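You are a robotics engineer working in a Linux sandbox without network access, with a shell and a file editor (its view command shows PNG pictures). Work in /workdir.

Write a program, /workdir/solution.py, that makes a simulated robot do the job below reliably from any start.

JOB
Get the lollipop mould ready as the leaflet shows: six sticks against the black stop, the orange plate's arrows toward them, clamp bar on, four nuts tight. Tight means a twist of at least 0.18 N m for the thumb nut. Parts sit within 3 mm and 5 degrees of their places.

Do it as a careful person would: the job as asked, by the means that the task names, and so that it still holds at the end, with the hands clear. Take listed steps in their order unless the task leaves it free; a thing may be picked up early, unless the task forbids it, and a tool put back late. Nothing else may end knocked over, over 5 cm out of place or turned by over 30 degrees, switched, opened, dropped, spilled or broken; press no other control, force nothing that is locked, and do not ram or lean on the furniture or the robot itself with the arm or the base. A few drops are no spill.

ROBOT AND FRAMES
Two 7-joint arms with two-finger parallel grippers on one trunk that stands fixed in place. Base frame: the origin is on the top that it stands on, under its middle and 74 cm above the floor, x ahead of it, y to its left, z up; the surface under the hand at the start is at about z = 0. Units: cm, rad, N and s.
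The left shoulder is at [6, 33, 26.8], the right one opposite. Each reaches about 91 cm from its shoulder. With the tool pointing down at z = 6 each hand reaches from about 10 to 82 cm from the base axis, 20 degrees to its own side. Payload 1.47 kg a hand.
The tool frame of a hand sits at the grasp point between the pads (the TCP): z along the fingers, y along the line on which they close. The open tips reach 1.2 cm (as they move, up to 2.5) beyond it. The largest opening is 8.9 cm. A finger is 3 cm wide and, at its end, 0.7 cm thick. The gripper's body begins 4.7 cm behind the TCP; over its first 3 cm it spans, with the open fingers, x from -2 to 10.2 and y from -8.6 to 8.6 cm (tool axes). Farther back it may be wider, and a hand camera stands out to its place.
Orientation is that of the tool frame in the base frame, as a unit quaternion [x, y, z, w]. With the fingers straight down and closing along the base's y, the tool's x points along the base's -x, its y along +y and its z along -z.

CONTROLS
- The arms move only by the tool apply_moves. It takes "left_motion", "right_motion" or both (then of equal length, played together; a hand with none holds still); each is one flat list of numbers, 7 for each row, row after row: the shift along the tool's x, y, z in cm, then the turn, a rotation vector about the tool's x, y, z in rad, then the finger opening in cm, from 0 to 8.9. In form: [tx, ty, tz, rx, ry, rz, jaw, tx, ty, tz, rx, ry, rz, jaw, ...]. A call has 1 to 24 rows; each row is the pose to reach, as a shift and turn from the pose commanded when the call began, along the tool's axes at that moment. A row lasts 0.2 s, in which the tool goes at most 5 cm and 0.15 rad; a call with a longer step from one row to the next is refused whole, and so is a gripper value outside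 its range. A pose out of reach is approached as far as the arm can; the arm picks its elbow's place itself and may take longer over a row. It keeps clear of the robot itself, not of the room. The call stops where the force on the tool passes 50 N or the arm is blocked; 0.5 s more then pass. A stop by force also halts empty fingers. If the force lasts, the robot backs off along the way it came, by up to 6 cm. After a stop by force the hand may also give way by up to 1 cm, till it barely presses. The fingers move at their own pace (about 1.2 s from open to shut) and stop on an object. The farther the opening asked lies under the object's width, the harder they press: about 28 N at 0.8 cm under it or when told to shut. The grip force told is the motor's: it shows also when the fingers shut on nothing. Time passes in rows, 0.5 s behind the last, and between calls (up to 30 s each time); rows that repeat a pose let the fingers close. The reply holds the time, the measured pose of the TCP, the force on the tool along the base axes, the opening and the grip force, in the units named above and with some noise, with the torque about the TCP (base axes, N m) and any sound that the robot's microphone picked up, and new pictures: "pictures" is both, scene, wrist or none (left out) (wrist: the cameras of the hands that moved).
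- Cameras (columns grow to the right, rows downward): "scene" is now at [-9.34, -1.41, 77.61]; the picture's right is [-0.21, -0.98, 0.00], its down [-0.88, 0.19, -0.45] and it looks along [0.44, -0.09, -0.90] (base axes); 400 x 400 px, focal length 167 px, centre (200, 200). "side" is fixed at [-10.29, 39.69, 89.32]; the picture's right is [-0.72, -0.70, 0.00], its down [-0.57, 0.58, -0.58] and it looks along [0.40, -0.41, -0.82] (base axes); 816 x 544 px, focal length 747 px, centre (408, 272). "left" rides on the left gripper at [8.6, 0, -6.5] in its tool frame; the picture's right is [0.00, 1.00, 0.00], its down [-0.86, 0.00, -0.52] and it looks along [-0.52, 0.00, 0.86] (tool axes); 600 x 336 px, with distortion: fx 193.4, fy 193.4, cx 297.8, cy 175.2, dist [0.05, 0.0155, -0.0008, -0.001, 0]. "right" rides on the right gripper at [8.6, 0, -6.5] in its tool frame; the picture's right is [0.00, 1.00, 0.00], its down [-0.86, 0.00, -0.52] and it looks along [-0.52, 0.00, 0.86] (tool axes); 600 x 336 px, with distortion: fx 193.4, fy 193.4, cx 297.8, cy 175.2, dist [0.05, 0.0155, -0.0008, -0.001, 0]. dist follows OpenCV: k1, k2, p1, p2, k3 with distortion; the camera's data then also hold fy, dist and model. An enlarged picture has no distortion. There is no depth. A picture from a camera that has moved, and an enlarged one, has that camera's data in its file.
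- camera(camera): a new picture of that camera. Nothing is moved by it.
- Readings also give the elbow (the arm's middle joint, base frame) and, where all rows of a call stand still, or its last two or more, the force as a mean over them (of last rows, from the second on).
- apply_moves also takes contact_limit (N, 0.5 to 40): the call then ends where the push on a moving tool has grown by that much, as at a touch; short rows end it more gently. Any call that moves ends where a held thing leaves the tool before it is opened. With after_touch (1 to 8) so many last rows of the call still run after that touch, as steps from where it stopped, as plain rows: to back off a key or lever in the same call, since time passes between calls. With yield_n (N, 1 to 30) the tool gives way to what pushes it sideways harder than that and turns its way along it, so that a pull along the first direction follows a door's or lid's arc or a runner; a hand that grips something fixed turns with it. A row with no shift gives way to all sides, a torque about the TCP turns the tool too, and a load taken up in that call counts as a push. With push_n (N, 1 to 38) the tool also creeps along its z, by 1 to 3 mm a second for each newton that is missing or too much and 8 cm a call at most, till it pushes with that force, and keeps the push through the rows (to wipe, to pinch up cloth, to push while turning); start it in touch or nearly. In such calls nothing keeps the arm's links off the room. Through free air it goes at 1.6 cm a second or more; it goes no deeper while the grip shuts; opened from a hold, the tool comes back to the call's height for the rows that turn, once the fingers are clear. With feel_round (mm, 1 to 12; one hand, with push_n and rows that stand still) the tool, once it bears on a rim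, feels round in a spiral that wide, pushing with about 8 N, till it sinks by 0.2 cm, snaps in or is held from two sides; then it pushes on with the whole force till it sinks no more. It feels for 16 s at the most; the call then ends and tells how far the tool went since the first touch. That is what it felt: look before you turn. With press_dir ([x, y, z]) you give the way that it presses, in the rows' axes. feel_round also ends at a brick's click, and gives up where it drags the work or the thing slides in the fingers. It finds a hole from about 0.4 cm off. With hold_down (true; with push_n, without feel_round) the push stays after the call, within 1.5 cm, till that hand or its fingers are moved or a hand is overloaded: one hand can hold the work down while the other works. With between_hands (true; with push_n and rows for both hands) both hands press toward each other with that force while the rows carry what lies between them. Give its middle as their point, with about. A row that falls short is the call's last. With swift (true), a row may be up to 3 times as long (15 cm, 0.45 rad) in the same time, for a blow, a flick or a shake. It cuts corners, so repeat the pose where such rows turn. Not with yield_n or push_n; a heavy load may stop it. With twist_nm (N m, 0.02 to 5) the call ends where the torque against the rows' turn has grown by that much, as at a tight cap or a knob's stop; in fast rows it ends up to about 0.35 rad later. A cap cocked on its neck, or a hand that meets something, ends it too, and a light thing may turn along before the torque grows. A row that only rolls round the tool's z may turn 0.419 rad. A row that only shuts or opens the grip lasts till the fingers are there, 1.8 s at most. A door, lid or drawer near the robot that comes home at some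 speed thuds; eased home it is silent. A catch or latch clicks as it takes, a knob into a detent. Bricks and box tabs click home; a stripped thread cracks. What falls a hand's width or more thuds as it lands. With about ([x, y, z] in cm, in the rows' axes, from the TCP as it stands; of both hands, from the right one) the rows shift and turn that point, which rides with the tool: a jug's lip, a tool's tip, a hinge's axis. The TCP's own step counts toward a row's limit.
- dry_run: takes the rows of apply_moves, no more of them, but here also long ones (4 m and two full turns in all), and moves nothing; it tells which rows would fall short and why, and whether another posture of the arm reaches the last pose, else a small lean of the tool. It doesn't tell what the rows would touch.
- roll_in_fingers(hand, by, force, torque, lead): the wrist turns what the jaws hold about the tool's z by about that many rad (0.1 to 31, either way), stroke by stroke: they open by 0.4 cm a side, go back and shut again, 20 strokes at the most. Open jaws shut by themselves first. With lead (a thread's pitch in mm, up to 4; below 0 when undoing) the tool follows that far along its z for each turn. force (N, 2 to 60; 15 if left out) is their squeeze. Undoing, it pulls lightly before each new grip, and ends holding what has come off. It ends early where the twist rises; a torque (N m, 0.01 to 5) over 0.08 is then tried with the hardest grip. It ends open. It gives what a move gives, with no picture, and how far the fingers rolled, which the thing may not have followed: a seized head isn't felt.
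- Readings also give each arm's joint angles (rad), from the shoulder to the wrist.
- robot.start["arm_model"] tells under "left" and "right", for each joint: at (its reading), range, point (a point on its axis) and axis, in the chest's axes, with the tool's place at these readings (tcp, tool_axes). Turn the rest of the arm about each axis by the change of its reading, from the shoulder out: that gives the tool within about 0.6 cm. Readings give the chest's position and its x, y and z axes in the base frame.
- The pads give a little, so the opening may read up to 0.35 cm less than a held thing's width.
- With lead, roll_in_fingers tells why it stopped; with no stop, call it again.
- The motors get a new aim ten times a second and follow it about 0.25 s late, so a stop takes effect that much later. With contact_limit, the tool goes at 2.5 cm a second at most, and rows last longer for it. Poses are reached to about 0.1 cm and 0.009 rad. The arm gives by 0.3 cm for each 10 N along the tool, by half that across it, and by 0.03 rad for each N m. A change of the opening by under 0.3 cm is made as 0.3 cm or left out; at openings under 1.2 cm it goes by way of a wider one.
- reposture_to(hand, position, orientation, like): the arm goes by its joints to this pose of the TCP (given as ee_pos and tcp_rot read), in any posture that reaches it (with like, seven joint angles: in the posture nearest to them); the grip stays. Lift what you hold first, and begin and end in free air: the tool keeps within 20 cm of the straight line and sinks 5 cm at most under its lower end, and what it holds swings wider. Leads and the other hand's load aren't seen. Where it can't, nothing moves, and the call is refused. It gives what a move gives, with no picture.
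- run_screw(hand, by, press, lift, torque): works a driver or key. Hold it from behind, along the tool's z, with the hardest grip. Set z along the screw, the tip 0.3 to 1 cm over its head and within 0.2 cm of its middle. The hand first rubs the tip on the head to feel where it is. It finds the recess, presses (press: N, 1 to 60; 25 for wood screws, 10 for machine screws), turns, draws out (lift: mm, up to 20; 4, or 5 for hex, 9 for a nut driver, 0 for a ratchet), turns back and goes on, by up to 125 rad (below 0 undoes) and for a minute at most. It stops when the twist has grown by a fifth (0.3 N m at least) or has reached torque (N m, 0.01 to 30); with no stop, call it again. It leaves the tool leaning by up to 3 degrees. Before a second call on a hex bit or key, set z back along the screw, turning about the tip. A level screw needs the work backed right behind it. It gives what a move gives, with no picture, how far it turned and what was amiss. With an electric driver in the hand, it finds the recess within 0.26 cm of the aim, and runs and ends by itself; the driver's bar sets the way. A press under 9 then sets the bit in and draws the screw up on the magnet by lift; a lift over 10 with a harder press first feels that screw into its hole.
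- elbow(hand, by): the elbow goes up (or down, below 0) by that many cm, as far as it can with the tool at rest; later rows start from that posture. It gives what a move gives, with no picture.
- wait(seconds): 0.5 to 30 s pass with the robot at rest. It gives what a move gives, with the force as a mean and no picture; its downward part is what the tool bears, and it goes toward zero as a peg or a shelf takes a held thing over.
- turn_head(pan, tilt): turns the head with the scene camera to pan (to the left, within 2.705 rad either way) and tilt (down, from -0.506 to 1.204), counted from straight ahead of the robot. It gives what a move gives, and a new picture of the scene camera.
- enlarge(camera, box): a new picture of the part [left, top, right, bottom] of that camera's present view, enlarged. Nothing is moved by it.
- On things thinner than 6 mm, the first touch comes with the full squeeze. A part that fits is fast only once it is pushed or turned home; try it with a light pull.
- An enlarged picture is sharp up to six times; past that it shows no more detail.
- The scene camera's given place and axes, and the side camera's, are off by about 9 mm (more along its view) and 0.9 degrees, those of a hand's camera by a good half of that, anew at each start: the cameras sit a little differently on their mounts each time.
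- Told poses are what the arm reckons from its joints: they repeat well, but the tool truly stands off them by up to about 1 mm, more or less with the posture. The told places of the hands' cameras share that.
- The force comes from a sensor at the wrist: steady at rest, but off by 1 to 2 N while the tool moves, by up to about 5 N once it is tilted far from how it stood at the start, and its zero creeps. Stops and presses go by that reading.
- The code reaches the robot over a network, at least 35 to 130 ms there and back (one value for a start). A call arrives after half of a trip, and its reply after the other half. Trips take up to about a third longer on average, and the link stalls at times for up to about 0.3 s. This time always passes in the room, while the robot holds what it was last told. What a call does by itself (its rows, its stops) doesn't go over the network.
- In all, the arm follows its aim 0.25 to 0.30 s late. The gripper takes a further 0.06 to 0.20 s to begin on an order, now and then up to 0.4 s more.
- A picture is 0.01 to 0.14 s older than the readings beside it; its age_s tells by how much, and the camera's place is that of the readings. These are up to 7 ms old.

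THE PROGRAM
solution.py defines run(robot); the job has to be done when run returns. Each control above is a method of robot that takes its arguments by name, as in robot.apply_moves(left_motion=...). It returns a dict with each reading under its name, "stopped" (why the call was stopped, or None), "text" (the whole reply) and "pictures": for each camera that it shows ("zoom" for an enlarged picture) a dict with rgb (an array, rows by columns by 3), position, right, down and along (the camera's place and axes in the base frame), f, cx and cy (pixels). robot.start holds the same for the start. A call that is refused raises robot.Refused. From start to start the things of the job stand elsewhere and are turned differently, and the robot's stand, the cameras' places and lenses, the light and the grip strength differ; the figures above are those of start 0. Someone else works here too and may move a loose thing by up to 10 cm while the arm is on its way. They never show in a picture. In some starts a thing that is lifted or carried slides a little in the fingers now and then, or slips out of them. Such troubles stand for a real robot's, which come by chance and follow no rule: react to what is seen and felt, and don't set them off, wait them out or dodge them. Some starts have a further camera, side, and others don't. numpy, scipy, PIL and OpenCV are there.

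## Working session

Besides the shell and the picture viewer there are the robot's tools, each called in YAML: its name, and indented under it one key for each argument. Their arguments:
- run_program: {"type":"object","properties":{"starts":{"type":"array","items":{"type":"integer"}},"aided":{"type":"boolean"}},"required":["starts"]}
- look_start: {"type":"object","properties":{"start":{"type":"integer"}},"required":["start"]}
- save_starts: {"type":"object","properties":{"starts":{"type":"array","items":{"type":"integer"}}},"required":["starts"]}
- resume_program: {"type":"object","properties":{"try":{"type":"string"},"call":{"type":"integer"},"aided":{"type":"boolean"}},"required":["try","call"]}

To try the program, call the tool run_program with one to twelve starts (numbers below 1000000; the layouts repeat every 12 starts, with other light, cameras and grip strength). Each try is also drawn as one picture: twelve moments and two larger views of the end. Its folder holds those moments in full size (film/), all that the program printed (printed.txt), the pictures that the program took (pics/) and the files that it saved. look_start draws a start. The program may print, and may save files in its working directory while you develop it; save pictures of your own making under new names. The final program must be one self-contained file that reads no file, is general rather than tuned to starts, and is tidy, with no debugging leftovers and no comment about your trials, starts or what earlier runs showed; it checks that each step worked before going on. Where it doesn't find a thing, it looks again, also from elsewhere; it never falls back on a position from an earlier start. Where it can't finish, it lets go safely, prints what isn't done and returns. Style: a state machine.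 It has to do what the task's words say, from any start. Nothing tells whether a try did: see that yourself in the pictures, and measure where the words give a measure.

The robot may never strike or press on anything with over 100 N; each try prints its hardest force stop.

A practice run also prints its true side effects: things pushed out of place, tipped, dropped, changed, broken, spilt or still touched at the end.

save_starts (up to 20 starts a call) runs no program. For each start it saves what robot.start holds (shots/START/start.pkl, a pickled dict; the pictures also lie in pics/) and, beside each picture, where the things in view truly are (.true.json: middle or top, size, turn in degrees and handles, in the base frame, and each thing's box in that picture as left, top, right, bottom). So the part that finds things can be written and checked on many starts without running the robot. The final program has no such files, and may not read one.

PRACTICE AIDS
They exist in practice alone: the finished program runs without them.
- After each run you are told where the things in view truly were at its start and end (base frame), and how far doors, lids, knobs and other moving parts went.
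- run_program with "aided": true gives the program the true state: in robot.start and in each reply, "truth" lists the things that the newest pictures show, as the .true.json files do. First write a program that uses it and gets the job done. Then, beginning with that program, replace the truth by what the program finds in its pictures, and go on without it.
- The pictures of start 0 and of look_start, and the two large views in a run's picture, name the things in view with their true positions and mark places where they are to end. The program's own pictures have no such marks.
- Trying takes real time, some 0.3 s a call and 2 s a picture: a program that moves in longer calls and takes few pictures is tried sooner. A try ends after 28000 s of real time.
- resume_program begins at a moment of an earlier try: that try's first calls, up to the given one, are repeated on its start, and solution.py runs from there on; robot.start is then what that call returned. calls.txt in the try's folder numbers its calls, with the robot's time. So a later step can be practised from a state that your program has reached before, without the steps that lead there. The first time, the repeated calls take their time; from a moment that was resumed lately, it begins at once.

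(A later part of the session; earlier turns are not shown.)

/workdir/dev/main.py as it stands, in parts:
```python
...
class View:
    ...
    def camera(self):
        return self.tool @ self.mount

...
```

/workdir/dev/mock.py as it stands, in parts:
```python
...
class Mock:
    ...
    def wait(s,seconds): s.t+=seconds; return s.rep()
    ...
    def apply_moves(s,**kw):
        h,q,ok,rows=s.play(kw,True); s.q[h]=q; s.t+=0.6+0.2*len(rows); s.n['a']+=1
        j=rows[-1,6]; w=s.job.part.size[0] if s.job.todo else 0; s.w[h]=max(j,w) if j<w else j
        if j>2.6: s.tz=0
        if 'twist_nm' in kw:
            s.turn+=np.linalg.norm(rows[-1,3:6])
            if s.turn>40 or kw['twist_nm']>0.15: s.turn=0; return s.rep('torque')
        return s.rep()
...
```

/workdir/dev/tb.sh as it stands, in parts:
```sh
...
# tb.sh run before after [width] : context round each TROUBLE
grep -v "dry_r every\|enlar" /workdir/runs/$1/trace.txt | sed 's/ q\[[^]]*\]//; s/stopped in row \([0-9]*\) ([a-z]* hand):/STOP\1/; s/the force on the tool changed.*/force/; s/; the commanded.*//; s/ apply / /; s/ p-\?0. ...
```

```bash
cd /workdir; for f in runs/03[16]_start*/trace.txt runs/025_start*/trace.txt; do if grep -q roomier $f; then echo "== $f"; grep -A16 '# room' $f | grep '# room\|w5\.[56].* g2' | sed 's/ p-\?0.00[0-9] r-\?0.00[0-9]//g; s/ q\[[^]]*\]//; s/stops so far[^N]*N//; s/stopped in row \([0-9]*\) ([a-z]* hand):/STOP\1/; s/the force on the tool //; s/(the read.*//; s/; the comm.*//; s/\(\.[0-9][0-9]\)[0-9]\{4,\}/\1/g' | cut -c1-150; fi; done | head -120
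```

```text
== runs/031_start100/trace.txt
   # room [19.0, -13.42, -0.09] y-2.1 -3.12 -> [21.5, -13.42, -0.09] y11.7 1.51
42 58.6 apply L1 [22.92,-13.57,3.4] y88.1 l-0.00 w5.61 g22.3 F[0.0,-0.3,0.0] T[0.03,-0.4,0.05] 
   # room [20.95, -13.39, -0.07] y7.5 0.17 -> [20.5, -11.42, -0.09] y11.7 1.52
64 91.6 apply L1 [24.85,-12.84,3.42] y97.5 l0.00 w5.61 g21.4 F[-0.4,0.6,0.6] T[-0.06,-0.06,-0.1] 
65 95.4 apply L16 [24.33,-10.91,3.46] y101.4 l0.01 w5.61 g21.4 F[0.5,-5.1,0.0] T[-0.16,-0.23,-0.05] 
== runs/031_start94/trace.txt
   # room [19.95, 14.74, 0.06] y-5.9 -1.61 -> [20.95, 14.74, 0.06] y-16.2 1.54
40 59.3 apply L1 [23.8,14.32,3.6] y84.2 l-0.00 w5.6 g25.3 F[-2.5,0.9,3.4] T[0.05,-0.04,-0.04] 
41 61.6 apply L8 [24.64,13.68,3.58] y74.8 l-0.01 w5.68 g27.8 F[-0.3,-1.4,-1.3] T[0.05,0.07,0.65] 
== runs/031_start96/trace.txt
   # room [18.55, -8.52, 0.01] y-1.4 0.17 -> [19.55, -8.52, 0.01] y5.5 1.54
42 56.5 apply L1 [22.4,-8.6,3.52] y88.5 l0.00 w5.6 g25.3 F[-1.2,0.0,0.2] T[0.1,-0.44,0.06] 
43 58.7 apply L8 [23.19,-8.21,3.54] y93.6 l-0.00 w5.63 g26.0 F[-4.3,-0.2,1.8] T[0.29,-0.28,-0.56] 
== runs/031_start99/trace.txt
   # room [14.39, -11.23, 0.02] y-2.0 -4.31 -> [17.39, -8.73, 0.02] y11.7 0.75
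   # room [16.94, -9.49, 0.07] y10.3 -0.31 -> [17.39, -8.73, 0.02] y11.7 0.75
   # room [17.11, -9.03, -0.02] y11.3 0.29 -> [17.89, -9.73, 0.02] y11.7 0.41
== runs/036_start123/trace.txt
   # room [14.41, -11.19, -0.05] y-2.0 -4.23 -> [17.41, -8.69, -0.05] y11.8 0.84
43 64.2 apply L1 [18.33,-11.29,3.47] y88.1 l0.00 w5.6 g24.9 F[-0.2,0.9,0.5] T[-0.11,0.5,-0.16] 
44 67.9 apply L15 [19.47,-9.93,3.54] y93.8 l0.00 w5.6 g25.1 F[-4.7,-5.1,0.1] T[0.1,-0.4,-0.29] 
45 71.6 apply L15 [20.96,-8.2,3.62] y100.7 l0.00 w5.6 g24.8 F[-4.4,-4.5,0.7] T[-0.24,0.39,-0.32] 
   # room [17.18, -9.12, -0.01] y10.9 0.23 -> [17.91, -9.69, -0.05] y11.8 0.50
   # room [17.14, -9.18, -0.07] y11.0 0.17 -> [17.91, -9.69, -0.05] y11.8 0.50
110 162.0 apply L1 [21.01,-8.36,3.47] y100.9 l-0.00 w5.6 g23.6 F[0.5,0.7,0.8] T[-0.1,0.2,-0.15] 
111 163.9 apply L6 [21.21,-8.46,3.42] y101.0 l-0.01 w5.6 g24.0 F[-7.9,7.1,5.2] T[0.14,-0.06,-0.18] 
== runs/036_start124/trace.txt
   # room [19.03, -13.48, 0.02] y-2.3 -3.16 -> [21.03, -11.98, 0.02] y11.5 1.67
   # room [20.48, -12.33, 0.0] y7.7 0.29 -> [21.03, -11.98, 0.02] y11.5 1.67
247 310.7 apply L1 [24.4,-11.85,3.55] y97.7 l-0.00 w5.6 g20.0 F[-0.8,0.2,1.2] T[0.04,0.09,-0.08] 
248 312.5 apply L6 [24.59,-11.48,3.57] y100.1 l0.00 w5.64 g20.1 F[-2.7,-3.4,0.2] T[-0.11,0.18,-0.59] 
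== runs/036_start130/trace.txt
   # room [19.95, 14.75, 0.01] y-5.5 -1.69 -> [19.95, 12.25, 0.01] y-15.8 1.47
42 57.7 apply L1 [23.86,14.43,3.52] y84.5 l-0.00 w5.61 g23.3 F[2.6,-1.1,0.2] T[0.05,-0.19,0.13] 
43 62.6 apply L22 [23.66,11.37,3.44] y74.9 l-0.01 w5.61 g23.2 F[-0.5,5.6,-0.1] T[0.09,-0.02,0.19] 
== runs/036_start135/trace.txt
   # room [14.41, -11.24, -0.05] y-2.0 -4.30 -> [17.41, -8.74, -0.05] y11.7 0.77
   # room [17.01, -9.45, -0.04] y10.4 -0.19 -> [17.91, -9.74, -0.05] y11.7 0.44
   # room [17.2, -9.51, -0.03] y10.5 -0.10 -> [17.41, -8.74, -0.05] y11.7 0.77
== runs/036_start136/trace.txt
   # room [19.05, -13.44, -0.0] y-2.3 -3.12 -> [20.55, -11.44, -0.0] y11.5 1.51
42 56.9 apply L1 [22.95,-13.64,3.57] y87.7 l0.00 w5.59 g26.3 F[0.4,0.7,1.1] T[0.01,0.05,-0.12] 
43 61.9 apply L22 [24.0,-11.1,3.67] y99.8 l0.01 w5.64 g26.5 F[-3.5,-5.0,1.8] T[0.0,0.04,-0.5] 
== runs/036_start142/trace.txt
   # room [19.92, 14.77, -0.0] y-5.4 -1.71 -> [20.42, 12.27, -0.0] y-15.7 1.89
== runs/036_start154/trace.txt
   # room [19.95, 14.72, -0.05] y-5.7 -1.63 -> [19.95, 11.72, -0.05] y-16.0 1.77
40 63.1 apply L1 [23.85,14.34,3.46] y84.3 l0.01 w5.59 g26.8 F[-1.7,0.7,3.7] T[0.18,0.35,-0.06] 
41 65.7 apply L13 [23.67,13.51,3.44] y81.7 l0.00 w5.59 g25.4 F[-1.7,-4.2,-0.2] T[-0.13,0.24,-0.1]  STOP10 passed its limit at 50 N 
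   # room [19.81, 14.17, -0.05] y-8.4 -1.00 -> [20.45, 11.72, -0.05] y-12.6 1.51
59 90.6 apply L1 [23.67,13.56,3.5] y81.6 l-0.00 w5.59 g25.7 F[0.4,-1.4,0.2] T[0.03,0.16,0.06] 
60 92.7 apply L19 [23.7,13.11,3.45] y80.9 l-0.00 w5.59 g26.0 F[0.4,-3.0,0.0] T[0.07,0.3,0.19]  STOP8 passed its limit at 50 N 
   # room [19.85, 13.87, -0.02] y-9.3 -0.65 -> [20.45, 11.72, -0.05] y-12.6 1.51
78 117.6 apply L1 [23.73,13.25,3.46] y80.7 l0.00 w5.59 g26.4 F[-0.1,-1.1,-0.1] T[0.09,0.23,0.13] 
79 119.4 apply L17 [23.76,12.99,3.46] y80.3 l-0.00 w5.59 g26.9 F[1.0,-3.5,-0.1] T[0.03,0.33,0.16]  STOP6 passed its limit at 50 N 
== runs/036_start166/trace.txt
   # room [19.92, 14.81, -0.03] y-5.5 -1.72 -> [19.92, 11.81, -0.03] y-15.8 1.67
42 57.4 apply L1 [23.79,14.45,3.53] y84.5 l-0.00 w5.62 g25.5 F[-0.9,1.1,2.7] T[-0.03,0.38,-0.27] 
43 60.6 apply L13 [23.65,12.76,3.42] y79.4 l-0.00 w5.62 g24.7 F[-1.0,6.2,0.0] T[-0.04,-0.1,0.06] 
44 62.9 apply L12 [23.67,11.56,3.43] y76.5 l-0.00 w5.62 g25.3 F[-1.6,1.4,0.1] T[-0.08,-0.45,0.08]  STOP9 passed its limit at 50 N 
== runs/036_start178/trace.txt
   # room [19.95, 14.73, 0.02] y-5.7 -1.64 -> [19.95, 12.23, 0.02] y-16.0 1.52
44 61.5 apply L1 [23.82,14.37,3.53] y84.4 l-0.00 w5.59 g25.3 F[-0.9,0.7,1.6] T[-0.03,0.34,-0.27] 
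45 66.5 apply L22 [23.66,11.3,3.41] y74.5 l-0.00 w5.59 g24.7 F[-2.3,4.8,-0.2] T[0.01,-0.4,0.24] 
== runs/036_start190/trace.txt
   # room [19.9, 14.86, 0.14] y-5.8 -1.71 -> [21.4, 11.86, 0.14] y-9.2 1.62
43 58.4 apply L1 [23.91,14.52,3.71] y84.5 l-0.00 w5.59 g25.3 F[0.8,1.5,4.2] T[0.09,0.02,0.01] 
44 61.6 apply L13 [24.52,12.88,3.53] y82.5 l-0.01 w5.59 g24.9 F[-1.5,4.2,0.3] T[0.08,0.07,-0.22] 
45 64.8 apply L12 [25.33,11.23,3.54] y81.0 l-0.00 w5.59 g24.8 F[0.5,-0.3,0.4] T[-0.07,0.12,-0.09]  STOP12 passed its limit at 50 N 
== runs/036_start202/trace.txt
   # room [19.89, 14.8, -0.08] y-5.3 -1.81 -> [19.89, 11.8, -0.08] y-15.6 1.58
41 59.7 apply L1 [23.83,14.43,3.43] y84.6 l-0.00 w5.6 g23.2 F[2.2,1.0,0.3] T[0.04,0.18,-0.14] 
42 62.9 apply L13 [23.54,13.03,3.4] y80.7 l-0.01 w5.6 g23.6 F[-0.7,7.6,1.5] T[0.3,0.29,0.44] 
43 64.4 apply L12 [23.58,12.55,3.37] y79.5 l-0.01 w5.6 g23.6 F[2.7,-4.3,-0.2] T[0.05,0.16,0.21]  STOP5 passed its limit at 50 N 
   # room [19.8, 13.76, -0.08] y-10.3 -0.47 -> [19.89, 11.8, -0.08] y-15.6 1.58
62 89.9 apply L1 [23.59,13.09,3.4] y79.3 l-0.00 w5.6 g22.9 F[0.0,-1.2,0.0] T[0.13,-0.02,0.13] 
63 93.4 apply L16 [23.57,11.5,3.4] y75.8 l-0.00 w5.6 g23.2 F[-1.7,-1.1,-0.1] T[0.03,0.11,-0.04]  STOP15 passed its limit at 50 N 
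== runs/025_start72/trace.txt
   # room [18.49, -8.54, 0.01] y-1.6 0.13 -> [19.99, -8.04, 0.01] y1.8 1.77
== runs/025_start75/trace.txt
   # room [14.51, -11.26, -0.06] y-2.1 -4.29 -> [17.51, -8.76, -0.06] y11.7 0.81
38 52.2 apply L1 [18.48,-11.38,3.45] y88.2 l0.00 w5.59 g25.0 F[1.8,0.0,-0.2] T[-0.15,-0.51,0.19] 
39 55.9 apply L15 [19.4,-9.99,3.52] y93.6 l0.01 w5.59 g24.9 F[-4.5,-4.6,0.0] T[-0.07,0.12,-0.43] 
40 59.5 apply L15 [20.83,-8.36,3.57] y100.5 l0.00 w5.59 g25.0 F[-5.6,-4.2,0.9] T[0.08,-0.15,-0.39] 
   # room [16.96, -9.25, -0.04] y9.8 -0.18 -> [17.51, -8.76, -0.06] y11.7 0.81
57 81.8 apply L1 [20.87,-8.6,3.53] y100.0 l0.00 w5.59 g25.3 F[2.8,0.7,0.0] T[-0.12,0.0,0.02] 
58 83.7 apply L6 [20.99,-8.29,3.51] y101.0 l0.01 w5.59 g25.2 F[-3.1,-4.1,-0.1] T[-0.16,0.01,-0.12] 
   # room [17.12, -8.99, -0.05] y10.6 0.21 -> [17.51, -8.76, -0.06] y11.7 0.81
76 108.5 apply L1 [21.03,-8.26,3.47] y100.9 l0.00 w5.59 g25.0 F[0.9,-0.2,0.0] T[-0.03,-0.42,0.46] 
77 110.0 apply L4 [21.05,-8.23,3.47] y101.0 l0.01 w5.59 g24.3 F[-3.8,-3.8,0.1] T[-0.19,0.21,-0.19] 
== runs/025_start76/trace.txt
   # room [19.03, -13.39, 0.0] y-2.0 -3.06 -> [21.03, -12.39, 0.0] y11.7 1.54
38 56.8 apply L1 [22.92,-13.52,3.46] y87.8 l-0.00 w5.6 g24.9 F[-0.6,-0.9,0.5] T[0.05,-0.58,0.18] 
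39 61.4 apply L19 [24.61,-11.77,3.56] y100.4 l0.01 w5.68 g26.1 F[-3.7,-2.0,2.4] T[-0.21,0.25,-0.68] 
== runs/025_start94/trace.txt
   # room [19.95, 14.73, -0.0] y-5.6 -1.65 -> [20.95, 14.73, -0.0] y-16.0 1.49
36 53.4 apply L1 [23.83,14.41,3.51] y84.2 l0.00 w5.6 g25.1 F[-1.9,0.0,1.1] T[-0.12,-0.14,0.16] 
```

```bash
cd /workdir; sed -n 36,46p runs/036_start154/calls.txt; cat > solution.py <<'EOF'
import numpy as np
def run(robot):
    def show(r): print(r['time'], r['left_ee_pos'], 'F', r['left_contact_force'], 'T', r['left_wrist_torque'], r['left_grip_width'], r['left_grip_force'], np.round(r['left_joint angles'],2).tolist(), r['stopped'])
    show(robot.wait(seconds=0.5))
    for k in range(14):
        r = robot.apply_moves(left_motion=[0.22, 0.02, 0, 0, 0, 0.0135, 4.7])
        show(r)
        if r['stopped']: print(r['text'])
    robot.camera(camera='scene')
EOF
```

```text
36 56.9 s wait
37 57.0 s enlarge
38 58.4 s apply_moves
39 61.8 s apply_moves
40 63.1 s apply_moves
41 65.7 s apply_moves
42 67.4 s apply_moves
43 68.7 s apply_moves
44 69.8 s wait
45 70.0 s enlarge
46 72.5 s reposture_to
```

resume_program:
  try: "036_start154"
  call: 40
  aided: true

```text
start 154: the program ran to its end; ended at 77 s after 16 calls; force stops 0; side effects: lp base is still touched; picture: runs/037_start154/film.png
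truly, at the start (base frame, cm): lollipop mould base middle [20.1, 14.7, 2.0], turned -96.0 degrees; lollipop stick middle [35.8, 55.6, 1.9], turned -94.0 degrees; lollipop stick middle [35.5, 52.0, 1.9], turned -94.0 degrees; lollipop stick middle [35.3, 48.4, 1.9], turned -94.0 degrees; lollipop stick middle [35.0, 44.9, 1.9], turned -94.0 degrees; lollipop stick middle [34.7, 41.3, 1.9], turned -94.0 degrees; lollipop stick middle [34.5, 37.7, 1.9], turned -94.0 degrees; mould top plate middle [22.0, -18.9, 1.9], turned -91.0 degrees; clamp bar middle [14.0, -18.9, 1.8], turned -91.0 degrees; thumb nut middle [19.0, 48.4, 0.8], turned -73.0 degrees; thumb nut middle [16.7, 35.5, 0.8], turned -68.0 degrees; thumb nut middle [18.9, 42.1, 0.8], turned -109.0 degrees; thumb nut middle [31.7, 25.3, 0.8], turned -88.0 degrees; mould leaflet middle [52.8, 18.1, 13.3], turned -92.0 degrees; stick rest middle [35.1, 46.6, 1.1], turned -94.0 degrees; cocoa butter tub middle [63.5, 48.5, 4.8], turned -90.0 degrees
truly, at the end (base frame, cm): lollipop mould base middle [19.5, 12.9, 2.0], turned -106.0 degrees; lollipop stick middle [35.8, 55.6, 1.9], turned -94.0 degrees; lollipop stick middle [35.5, 52.0, 1.9], turned -94.0 degrees; lollipop stick middle [35.3, 48.4, 1.9], turned -94.0 degrees; lollipop stick middle [35.0, 44.9, 1.9], turned -94.0 degrees; lollipop stick middle [34.7, 41.3, 1.9], turned -94.0 degrees; lollipop stick middle [34.5, 37.7, 1.9], turned -94.0 degrees; mould top plate middle [22.0, -18.9, 1.9], turned -91.0 degrees; clamp bar middle [14.0, -18.9, 1.8], turned -91.0 degrees; thumb nut middle [19.0, 48.4, 0.8], turned -73.0 degrees; thumb nut middle [16.7, 35.5, 0.8], turned -68.0 degrees; thumb nut middle [18.9, 42.1, 0.8], turned -109.0 degrees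; thumb nut middle [31.7, 25.3, 0.8], turned -88.0 degrees; mould leaflet middle [52.8, 18.1, 13.3], turned -92.0 degrees; plate rest middle [18.0, -18.9, 0.7], turned -91.0 degrees; stick rest middle [35.1, 46.6, 1.1], turned -94.0 degrees
64.2 [23.83, 14.35, 3.47] F [1.3, -1.0, 0.0] T [0.02, 0.15, 0.07] 5.59 25.9 [0.1, -0.36, 0.88, 2.97, 0.63, 0.49, -1.29] None
65.1 [23.82, 14.34, 3.46] F [1.9, 5.3, 2.3] T [0.25, 0.24, 0.16] 5.59 26.1 [0.1, -0.36, 0.89, 2.96, 0.62, 0.49, -1.29] None
66.0 [23.81, 14.31, 3.46] F [-0.2, 9.4, 4.6] T [0.12, -0.11, 0.49] 5.59 26.2 [0.09, -0.36, 0.89, 2.96, 0.61, 0.49, -1.28] None
66.9 [23.71, 13.99, 3.43] F [0.3, 4.9, 0.6] T [0.13, 0.05, 0.57] 5.59 26.2 [0.1, -0.35, 0.9, 2.96, 0.61, 0.49, -1.28] None
67.9 [23.62, 13.7, 3.45] F [-1.3, 6.4, 3.2] T [0.26, 0.08, 0.4] 5.59 26.0 [0.1, -0.34, 0.9, 2.95, 0.6, 0.49, -1.29] None
68.9 [23.57, 13.53, 3.42] F [0.3, 4.7, -0.2] T [0.3, -0.16, 0.62] 5.59 26.4 [0.1, -0.34, 0.9, 2.95, 0.6, 0.48, -1.3] None
69.8 [23.49, 13.27, 3.42] F [-2.6, 6.4, 1.1] T [-0.03, -0.33, 0.25] 5.59 26.2 [0.1, -0.33, 0.9, 2.94, 0.59, 0.48, -1.3] None
70.9 [23.44, 13.0, 3.41] F [-3.6, 6.7, 1.4] T [-0.09, -0.51, 0.39] 5.59 26.5 [0.08, -0.34, 0.93, 2.94, 0.62, 0.49, -1.33] None
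71.9 [23.36, 12.72, 3.46] F [-1.7, 6.0, 1.9] T [0.22, 0.42, 0.15] 5.59 26.4 [0.08, -0.33, 0.95, 2.93, 0.61, 0.48, -1.32] None
72.8 [23.37, 12.62, 3.43] F [-3.9, 6.8, 3.8] T [0.08, -0.16, 0.48] 5.59 26.1 [0.08, -0.33, 0.94, 2.93, 0.61, 0.48, -1.34] None
73.7 [23.31, 12.34, 3.42] F [-0.6, 7.8, 1.0] T [-0.02, -0.44, 0.3] 5.59 26.5 [0.08, -0.32, 0.95, 2.93, 0.6, 0.48, -1.34] None
74.6 [23.23, 12.15, 3.44] F [-0.9, 6.5, 1.4] T [0.12, -0.35, 0.33] 5.59 26.0 [0.08, -0.32, 0.96, 2.92, 0.59, 0.48, -1.33] None
75.5 [23.15, 11.95, 3.45] F [-2.6, 8.6, 6.4] T [0.29, 0.01, 0.63] 5.59 26.5 [0.09, -0.31, 0.95, 2.92, 0.59, 0.48, -1.35] None
76.3 [23.09, 11.67, 3.45] F [1.6, 3.0, -0.5] T [-0.05, 0.12, 0.21] 5.59 26.0 [0.08, -0.31, 0.96, 2.92, 0.58, 0.48, -1.34] None
77.3 [22.98, 11.43, 3.47] F [-2.2, 6.3, 2.7] T [0.01, -0.14, 0.22] 5.59 25.9 [0.09, -0.31, 0.96, 2.92, 0.58, 0.47, -1.35] None
```

```bash
cd /workdir && grep -n "make_room" -r src | head && sed -n '/def make_room/,/^    def [a-z_]*(self/p' src/g_job.py | head -120
```

```text
src/g_job.py:92:        return self.make_room
src/g_job.py:94:    def make_room(self):
src/g_job.py:120:        return self.make_room
src/g_job.py:317:        return self.make_room
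src/g_job.py:328:        return self.make_room if self.mould is not None else self.prepare
    def make_room(self):
        """Slides the mould a little if a stud stands too near to the robot for a hand."""
        if self.slides >= 3 or self.room_round(self.mould) > 0.3:
            return self.find
        if self.home is None or gap(self.home, self.mould) > 5:
            self.home = self.mould
        self.slides += 1
        goal = self.roomier_place()
        if self.room_round(goal) < self.room_round(self.mould) + 0.3:
            return self.find
        ways = list(product((self.arm, self.arm.other), MOULD.grips()))
        scores = [min(0.5, *arm.rate([self.mould @ grip, goal @ grip])[1]) for arm, grip in ways]
        arm, grip = ways[np.argmax(scores)]
        self.take_turn(arm)
        arm.fingers(BLOCK_WIDTH + 1.2)
        arm.travel(raised(self.mould @ grip, 8), [self.mould @ grip, goal @ grip])
        self.track_mould()
        arm.move(raised(self.mould @ grip, 8), raised(self.mould @ grip, 4))
        if arm.feel(self.mould @ grip, 5, step=0.3):
            raise Trouble("the fingers met something on the way down to the mould")
        arm.fingers(BLOCK_WIDTH - 0.9)
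        arm.feel(goal @ grip, 30, step=0.15)
        self.mould = level(arm.tool @ inverse(grip))
        arm.fingers(BLOCK_WIDTH + 1.2)
        arm.rise(CRUISE_HEIGHT)
        self.track_mould()
        return self.make_room

    def find(self):
```

```bash
cd /workdir && cat src/e_arm.py
```

```text
# ----------------------------------------------------------------------------------------- arm

WIDE_OPEN = 8.9
CRUISE_HEIGHT = 12.0    # Of the TCP, for moves by the joints, which may sag on the way.
CARRY_HEIGHT = 8.6      # Of the TCP, for guided moves: a load just clears the studs.
SWINGS = (0, 0.9, -0.9, 1.7, -1.7)
PARKED = np.array([-2.7, 0.05, 1.9, 2.25, 0, 0.85, -0.5])    # The shoulder's motor faces outward.


class Arm:
    """One arm with its gripper and camera."""

    def __init__(self, robot, side):
        self.robot, self.side = robot, side
        self.sign = 1 if side == "left" else -1
        self.chain = Chain(robot.start["arm_model"][side], np.array(robot.start["chest position"]))
        self.read(robot.start)
        self.aim = self.tool                        # The commanded pose.
        self.jaw, self.still = WIDE_OPEN, False
        self.resting = self.chain.links(self.q)     # Where it is while the other arm works.
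        self.other = None
        self.mould = None
        self.load = []
        self.lens = robot.start["pictures"][side]
        self.told_mount = inverse(self.tool) @ told_camera(self.lens)
        self.mount = self.told_mount.copy()
        self.calibrated = False

    def read(self, reply):
        turn = Rotation.from_quat(reply[self.side + "_tcp_rot"]).as_rotvec()
        self.tool = pose(reply[self.side + "_ee_pos"], turn)
        self.q = np.array(reply[self.side + "_joint angles"])
        self.width = reply[self.side + "_grip_width"]
        self.force = np.array(reply[self.side + "_contact_force"])
        self.torque = np.array(reply[self.side + "_wrist_torque"])
        self.stopped = reply.get("stopped")

    def hindered(self):
        return Trouble(f"the {self.side} hand did not arrive: {self.stopped or 'it fell short'}")

    # Planning

    def margin(self, q, ends=None):
        """1 for a comfortable posture, 0 at a joint's limit or at an obstacle."""
        tools = self.chain.forward(q)[2]
        foot = (tools @ CAMERA_FOOT)[:, :3]
        floor, places = 2.2, ends or [tools[:, None, :3, 3]]
        if self.mould is not None:
            floor = np.where(MOULD.covers(self.mould, foot, 2.5), 4.6, floor)
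            places = places + [max(MOULD.corners(self.mould, -2), key=lambda corner: corner[0])]
        room = self.chain.clearance(q, MAST + self.other.resting, self.load, places)
        margins = [self.chain.slack(q) / 0.25, room / 2, (foot[:, 2] - floor) / 1.5]
        return np.min(margins, 0).clip(max=1)

    def postures(self, goals):
        """Postures for each goal with each swing of the elbow, and their margins."""
        seeds = np.array([self.chain.seed(goal, swing) for goal in goals for swing in SWINGS])
        q, reached = self.chain.solve(np.repeat(goals, len(SWINGS), 0), seeds)
        scores = np.where(reached, self.margin(q) - 0.03 * np.abs(q[:, 2]), -9)
        return q.reshape(len(goals), -1, 7), scores.reshape(len(goals), -1)

    def rate(self, goals):
        """The best posture for each goal, and its margin (below 0 where there is none).

        A goal low over the table also has to leave room for the way down to it.
        """
        q, scores = self.postures(goals)
        above = [raised(goal, max(0, CRUISE_HEIGHT - goal[2, 3])) for goal in goals]
        scores = np.minimum(scores, self.postures(above)[1])
        return q[np.arange(len(q)), scores.argmax(1)], scores.max(1)

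    def first_good(self, goals):
        """The earliest goal that is comfortable to reach, or else the best one."""
        scores = np.minimum(self.rate(goals)[1], 0.6)
        return goals[np.argmax(scores - 1e-3 * np.arange(len(goals)))]

    def polar(self, tool, q):
        """Radius, bearing, height, roll and lean; the roll is unwrapped like the last joint."""
        bearing = self.chain.bearing(tool[:3, 3])
        roll = self.chain.sense * (np.pi - q[6])
        roll += wrap(yaw_of(tool) - bearing - roll)
        return np.array([np.hypot(*(tool[:2, 3] - self.chain.shoulder[:2])), bearing, tool[2, 3],
                         roll, lean_of(tool)])

    def arc(self, stops):
        """Poses, a row apart, that swing round the shoulder through the polar stops."""
        def tool_at(radius, bearing, height, roll, lean):
            place = self.chain.shoulder[:2] + radius * np.array([np.cos(bearing), np.sin(bearing)])
            return downward((*place, height), bearing + roll, lean)

        poses = []
        for a, b in zip(stops, stops[1:]):
            out, around, up, roll, lean = b - a
            length = np.linalg.norm([out, around * max(a[0], b[0]), up])
            count = int(np.ceil(max(length / 4.5, np.hypot(around + roll, lean) / 0.135) - 0.02))
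            poses += [tool_at(*stop) for stop in np.linspace(a, b, count + 1)[1:]]
        return poses

    def is_clear(self, q, goal):
        """Whether a way through these postures is free, or no tighter than its own ends."""
        margins = self.margin(np.vstack([self.q, q]), [self.tool[:3, 3], goal[:3, 3]])
        return margins.min() > min(0.1, margins[0] - 0.1, margins[-1] - 0.1)

    def in_reach(self, poses):
        """Asks the robot itself whether it can follow the poses from where it stands."""
        poses = np.array(poses)
        if len(poses) > 24:
            poses = poses[np.linspace(0, len(poses) - 1, 24).astype(int)]
        reply = self.robot.dry_run(**{self.side + "_motion": self.rows(poses, self.jaw)})
        return "short" not in reply["text"]

    # Moving

    def rows(self, poses, jaw):
        steps = inverse(self.aim) @ np.array(poses)
        turns = turn_of(steps)
        for last, turn in zip(turns, turns[1:]):
            other_way = turn - 2 * np.pi * unit(turn)
            if np.linalg.norm(other_way - last) < np.linalg.norm(turn - last):
                turn[:] = other_way
        return np.c_[steps[:, :3, 3], turns, np.full(len(steps), jaw)].ravel().tolist()

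    def send(self, rows, **options):
        """Plays rows and tells why they were stopped, if they were."""
        self.read(self.robot.apply_moves(**{self.side + "_motion": rows}, **options))
        self.aim = self.aim @ pose(rows[-7:-4], rows[-4:-1])
        if self.stopped or not self.is_at(self.aim):
            self.aim = self.tool
        self.jaw, self.still = rows[-1], False
        return self.stopped

    def settle(self):
        """Lets the arm come to rest, and takes up any drift between its aim and its pose."""
        if not self.still:
            self.read(self.robot.wait(seconds=0.5))
            self.aim, self.still = between(self.aim, self.tool, 0.3), True

    def follow(self, poses, jaw=None, **options):
        """Goes through the poses; tells whether it got to the last one unhindered."""
        for part in np.array_split(np.array(poses), (len(poses) + 21) // 22):
            stopped = self.send(self.rows(part, self.jaw if jaw is None else jaw), **options)
            if stopped or not self.is_at(part[-1]):
                return False
        return True

    def is_at(self, goal):
        return gap(self.tool, goal) < 0.7 and angle_between(self.tool, goal) < 0.04

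    def straight(self, goals, step=4.0):
        poses = []
        for a, b in zip([self.aim, *goals], goals):
            count = int(max(gap(a, b) / step, angle_between(a, b) / 0.135)) + 1
            poses += [between(a, b, share) for share in np.arange(1, count + 1) / count]
        return poses

    def move(self, *goals, jaw=None):
        """Straight moves through free air."""
        if not self.follow(self.straight(goals), jaw):
            raise self.hindered()

    def feel(self, goal, force, step=0.15):
        """A slow straight move that ends at a touch; tells whether there was one."""
        return not self.follow(self.straight([goal], step), contact_limit=force)

    def wiggle(self, radius, force):
        """Presses down while it goes round a small circle, so that a hole can find its stud."""
        middle = self.aim
        ring = [shifted(middle, (radius * np.cos(angle), radius * np.sin(angle), 0))
                for angle in np.linspace(0, 3 * np.pi, 14)]
        self.send(self.rows(ring + [middle], self.jaw), push_n=force,
                  press_dir=(-middle[2, :3]).tolist())
        self.aim = raised(middle, self.tool[2, 3] - middle[2, 3])

    def rise(self, height):
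        if self.aim[2, 3] < height - 0.5:
            self.move(raised(self.aim, height - self.aim[2, 3]))

    def fingers(self, jaw):
        if abs(jaw - self.jaw) > 0.01:
            self.send([0, 0, 0, 0, 0, 0, jaw])

    def glide(self, goal, posture, onward):
        """A guided move, low and level: direct, or by open ground where the hand turns freely."""
        start, end = self.polar(self.tool, self.q), self.polar(goal, posture)
        top = max(start[2], end[2], CARRY_HEIGHT)
        up, over = np.r_[start[:2], top, start[3:]], np.r_[end[:2], top, end[3:]]
        hub = [28, np.clip((start[1] + end[1]) / 2, -0.9, 0.9), top]
        if min(start[2], end[2]) > CARRY_HEIGHT - 0.5:
            up, over = start, end
        for stops in ([up, over], [up, np.r_[hub, start[3:]], np.r_[hub, end[3:]], over]):
            poses = self.arc([start, *stops, end])[:-1] + [goal]
            q, reached = self.chain.solve(np.array(poses),
                                          np.linspace(self.q, posture, len(poses) + 1)[1:])
            if reached.all() and self.is_clear(q, goal) and self.in_reach(poses + onward):
                if not self.follow(self.straight(poses, 4.9)):
                    raise self.hindered()
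                return True
        return False

    def swing(self, goal, posture):
        """A move by the joints, which also settles where the elbow goes."""
        self.rise(CRUISE_HEIGHT)
        above = raised(goal, max(0, CRUISE_HEIGHT - goal[2, 3]))
        end = self.chain.solve(above[None], posture[None])[0][0]

        def is_free(stops):
            q = np.vstack(np.linspace([self.q, *stops], [*stops, end], 16, axis=1))
            tools = self.chain.forward(q)[2]
            balls, radii = hand_balls(tools, self.load)
            return (tools[:, 2, 3].min() > CARRY_HEIGHT and (balls[..., 2] - radii).min() > 2.5
                    and self.is_clear(q, above))

        for stops in islice(filter(is_free, self.ways(above, end)), 8):
            if all(map(self.reposture, stops)) and self.reposture(end, above):
                if not self.is_at(goal):
                    self.move(goal)
                return True
        return False

    def ways(self, goal, end):
        """Lists of postures that may lead to the end posture: plain ones first, then detours."""
        first, last = (np.array([self.chain.sense * np.clip(self.chain.bearing(tool[:3, 3]), -1, 1),
                                 -0.5, 0, 2.45, 0, 1.2, q[6]])
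                       for tool, q in ((self.tool, self.q), (goal, end)))
        yield from ([], [(first + last) / 2], [first], [last], [first, last])
        chance = np.random.default_rng(0)
        for spread in np.linspace(0.15, 0.8, 100):
            aside = chance.normal(0, spread, 7)
            yield [(self.q + end) / 2 + aside]
            yield [(self.q + first) / 2 + aside, first, last]
            yield [first, last, (last + end) / 2 + aside]

    def reposture(self, posture, goal=None):
        goal = self.chain.forward(posture[None])[2][0] if goal is None else goal
        try:
            self.read(self.robot.reposture_to(
                hand=self.side, position=goal[:3, 3].tolist(), like=posture.tolist(),
                orientation=Rotation.from_matrix(goal[:3, :3]).as_quat().tolist()))
        except self.robot.Refused:
            return False
        self.aim, self.still = self.tool, False
        if self.stopped or not self.is_at(goal):
            raise self.hindered()
        return True

    def travel(self, goal, onward=(), posture=None):
        """Takes the tool to the goal, in a posture from which it can reach the onward poses."""
        onward = list(onward)
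        if posture is None:
            q, scores = self.postures([goal] + onward)
            if scores.min(0).max() < 0:
                raise Trouble(f"the {self.side} hand cannot get to {goal[:3, 3].round(1)}")
            posture = q[0, scores.min(0).argmax()]
        for _ in range(3):
            near = gap(self.tool, goal) < 15 and np.abs(posture - self.q)[:6].max() < 0.8
            guided = bool(self.load) or near
            if (guided and self.glide(goal, posture, onward) or self.swing(goal, posture)
                    or not guided and self.glide(goal, posture, onward)):
                return
            self.retreat()
        raise Trouble(f"the {self.side} hand finds no way to {goal[:3, 3].round(1)}")

    def retreat(self):
        """A short level move to where the arm has most room."""
        goals = np.array([shifted(self.aim, (6 * np.cos(angle), 6 * np.sin(angle), 0))
                          for angle in np.radians(np.arange(0, 360, 30))])
        q, reached = self.chain.solve(goals, np.tile(self.q, (len(goals), 1)))
        room = self.chain.clearance(q, MAST + self.other.resting, self.load, [self.tool[:3, 3]])
        self.move(goals[np.argmax(np.where(reached & (self.chain.slack(q) > 0.05), room, -9))])

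    def park(self):
        if np.abs(self.q - PARKED).max() > 0.5:
            goal = self.chain.forward(PARKED[None])[2][0]
            if not self.swing(goal, PARKED):
                self.travel(downward(goal[:3, 3], self.chain.bearing(goal[:3, 3])))
                self.swing(goal, PARKED)
        self.resting = self.chain.links(self.q)

    # Looking

    def camera_at(self, target, distance, yaw, lean):
        """The tool pose from which the camera looks straight at the target."""
        tool = downward((0, 0, 0), yaw, lean)
        return shifted(tool, np.array(target) - apply(tool @ self.mount, (0, 0, distance)))

    def look(self, points=None):
        """A picture that just takes in the points; without points, a wide one."""
        self.settle()
        height, width = self.lens["rgb"].shape[:2]
        size = np.array([width, height])
        middle, span = size / 2, 0.85
        if points is not None:
            local = apply(inverse(self.tool @ self.mount), points)
            rays = np.clip(local[:, :2] / np.maximum(local[:, 2:], 0.1), -2, 2)
            rays *= 1 + self.lens.get("dist", [0])[0] * np.sum(rays ** 2, 1, keepdims=True)
            pixels = np.clip(self.lens["f"] * rays + (self.lens["cx"], self.lens["cy"]), 0, size)
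            middle = (pixels.min(0) + pixels.max(0)) / 2
            span = np.clip(1.1 * np.max(np.ptp(pixels, axis=0) / size), 1 / 6, 1)
        corner = np.clip(middle - span * size / 2, 0, size - span * size)
        box = np.r_[corner, corner + span * size].round().astype(int).tolist()
        picture = self.robot.enlarge(camera=self.side, box=box)["pictures"]["zoom"]
        return View(picture, self.tool, self.mount, self.width)

    def look_twice(self, points=None):
        """Pictures of the points from here and from a step aside, which tell their height."""
        first = self.look(points)
        sides = np.array([self.aim @ pose((x, y, 0)) for x in (0, 3, -3) for y in (5, -5)])
        q, reached = self.chain.solve(sides, np.tile(self.q, (len(sides), 1)))
        scores = np.where(reached, self.margin(q), -9)
        self.move(sides[np.argmax(scores[:2] if scores[:2].max() > 0.3 else scores)])
        return [first, self.look(points)]
```

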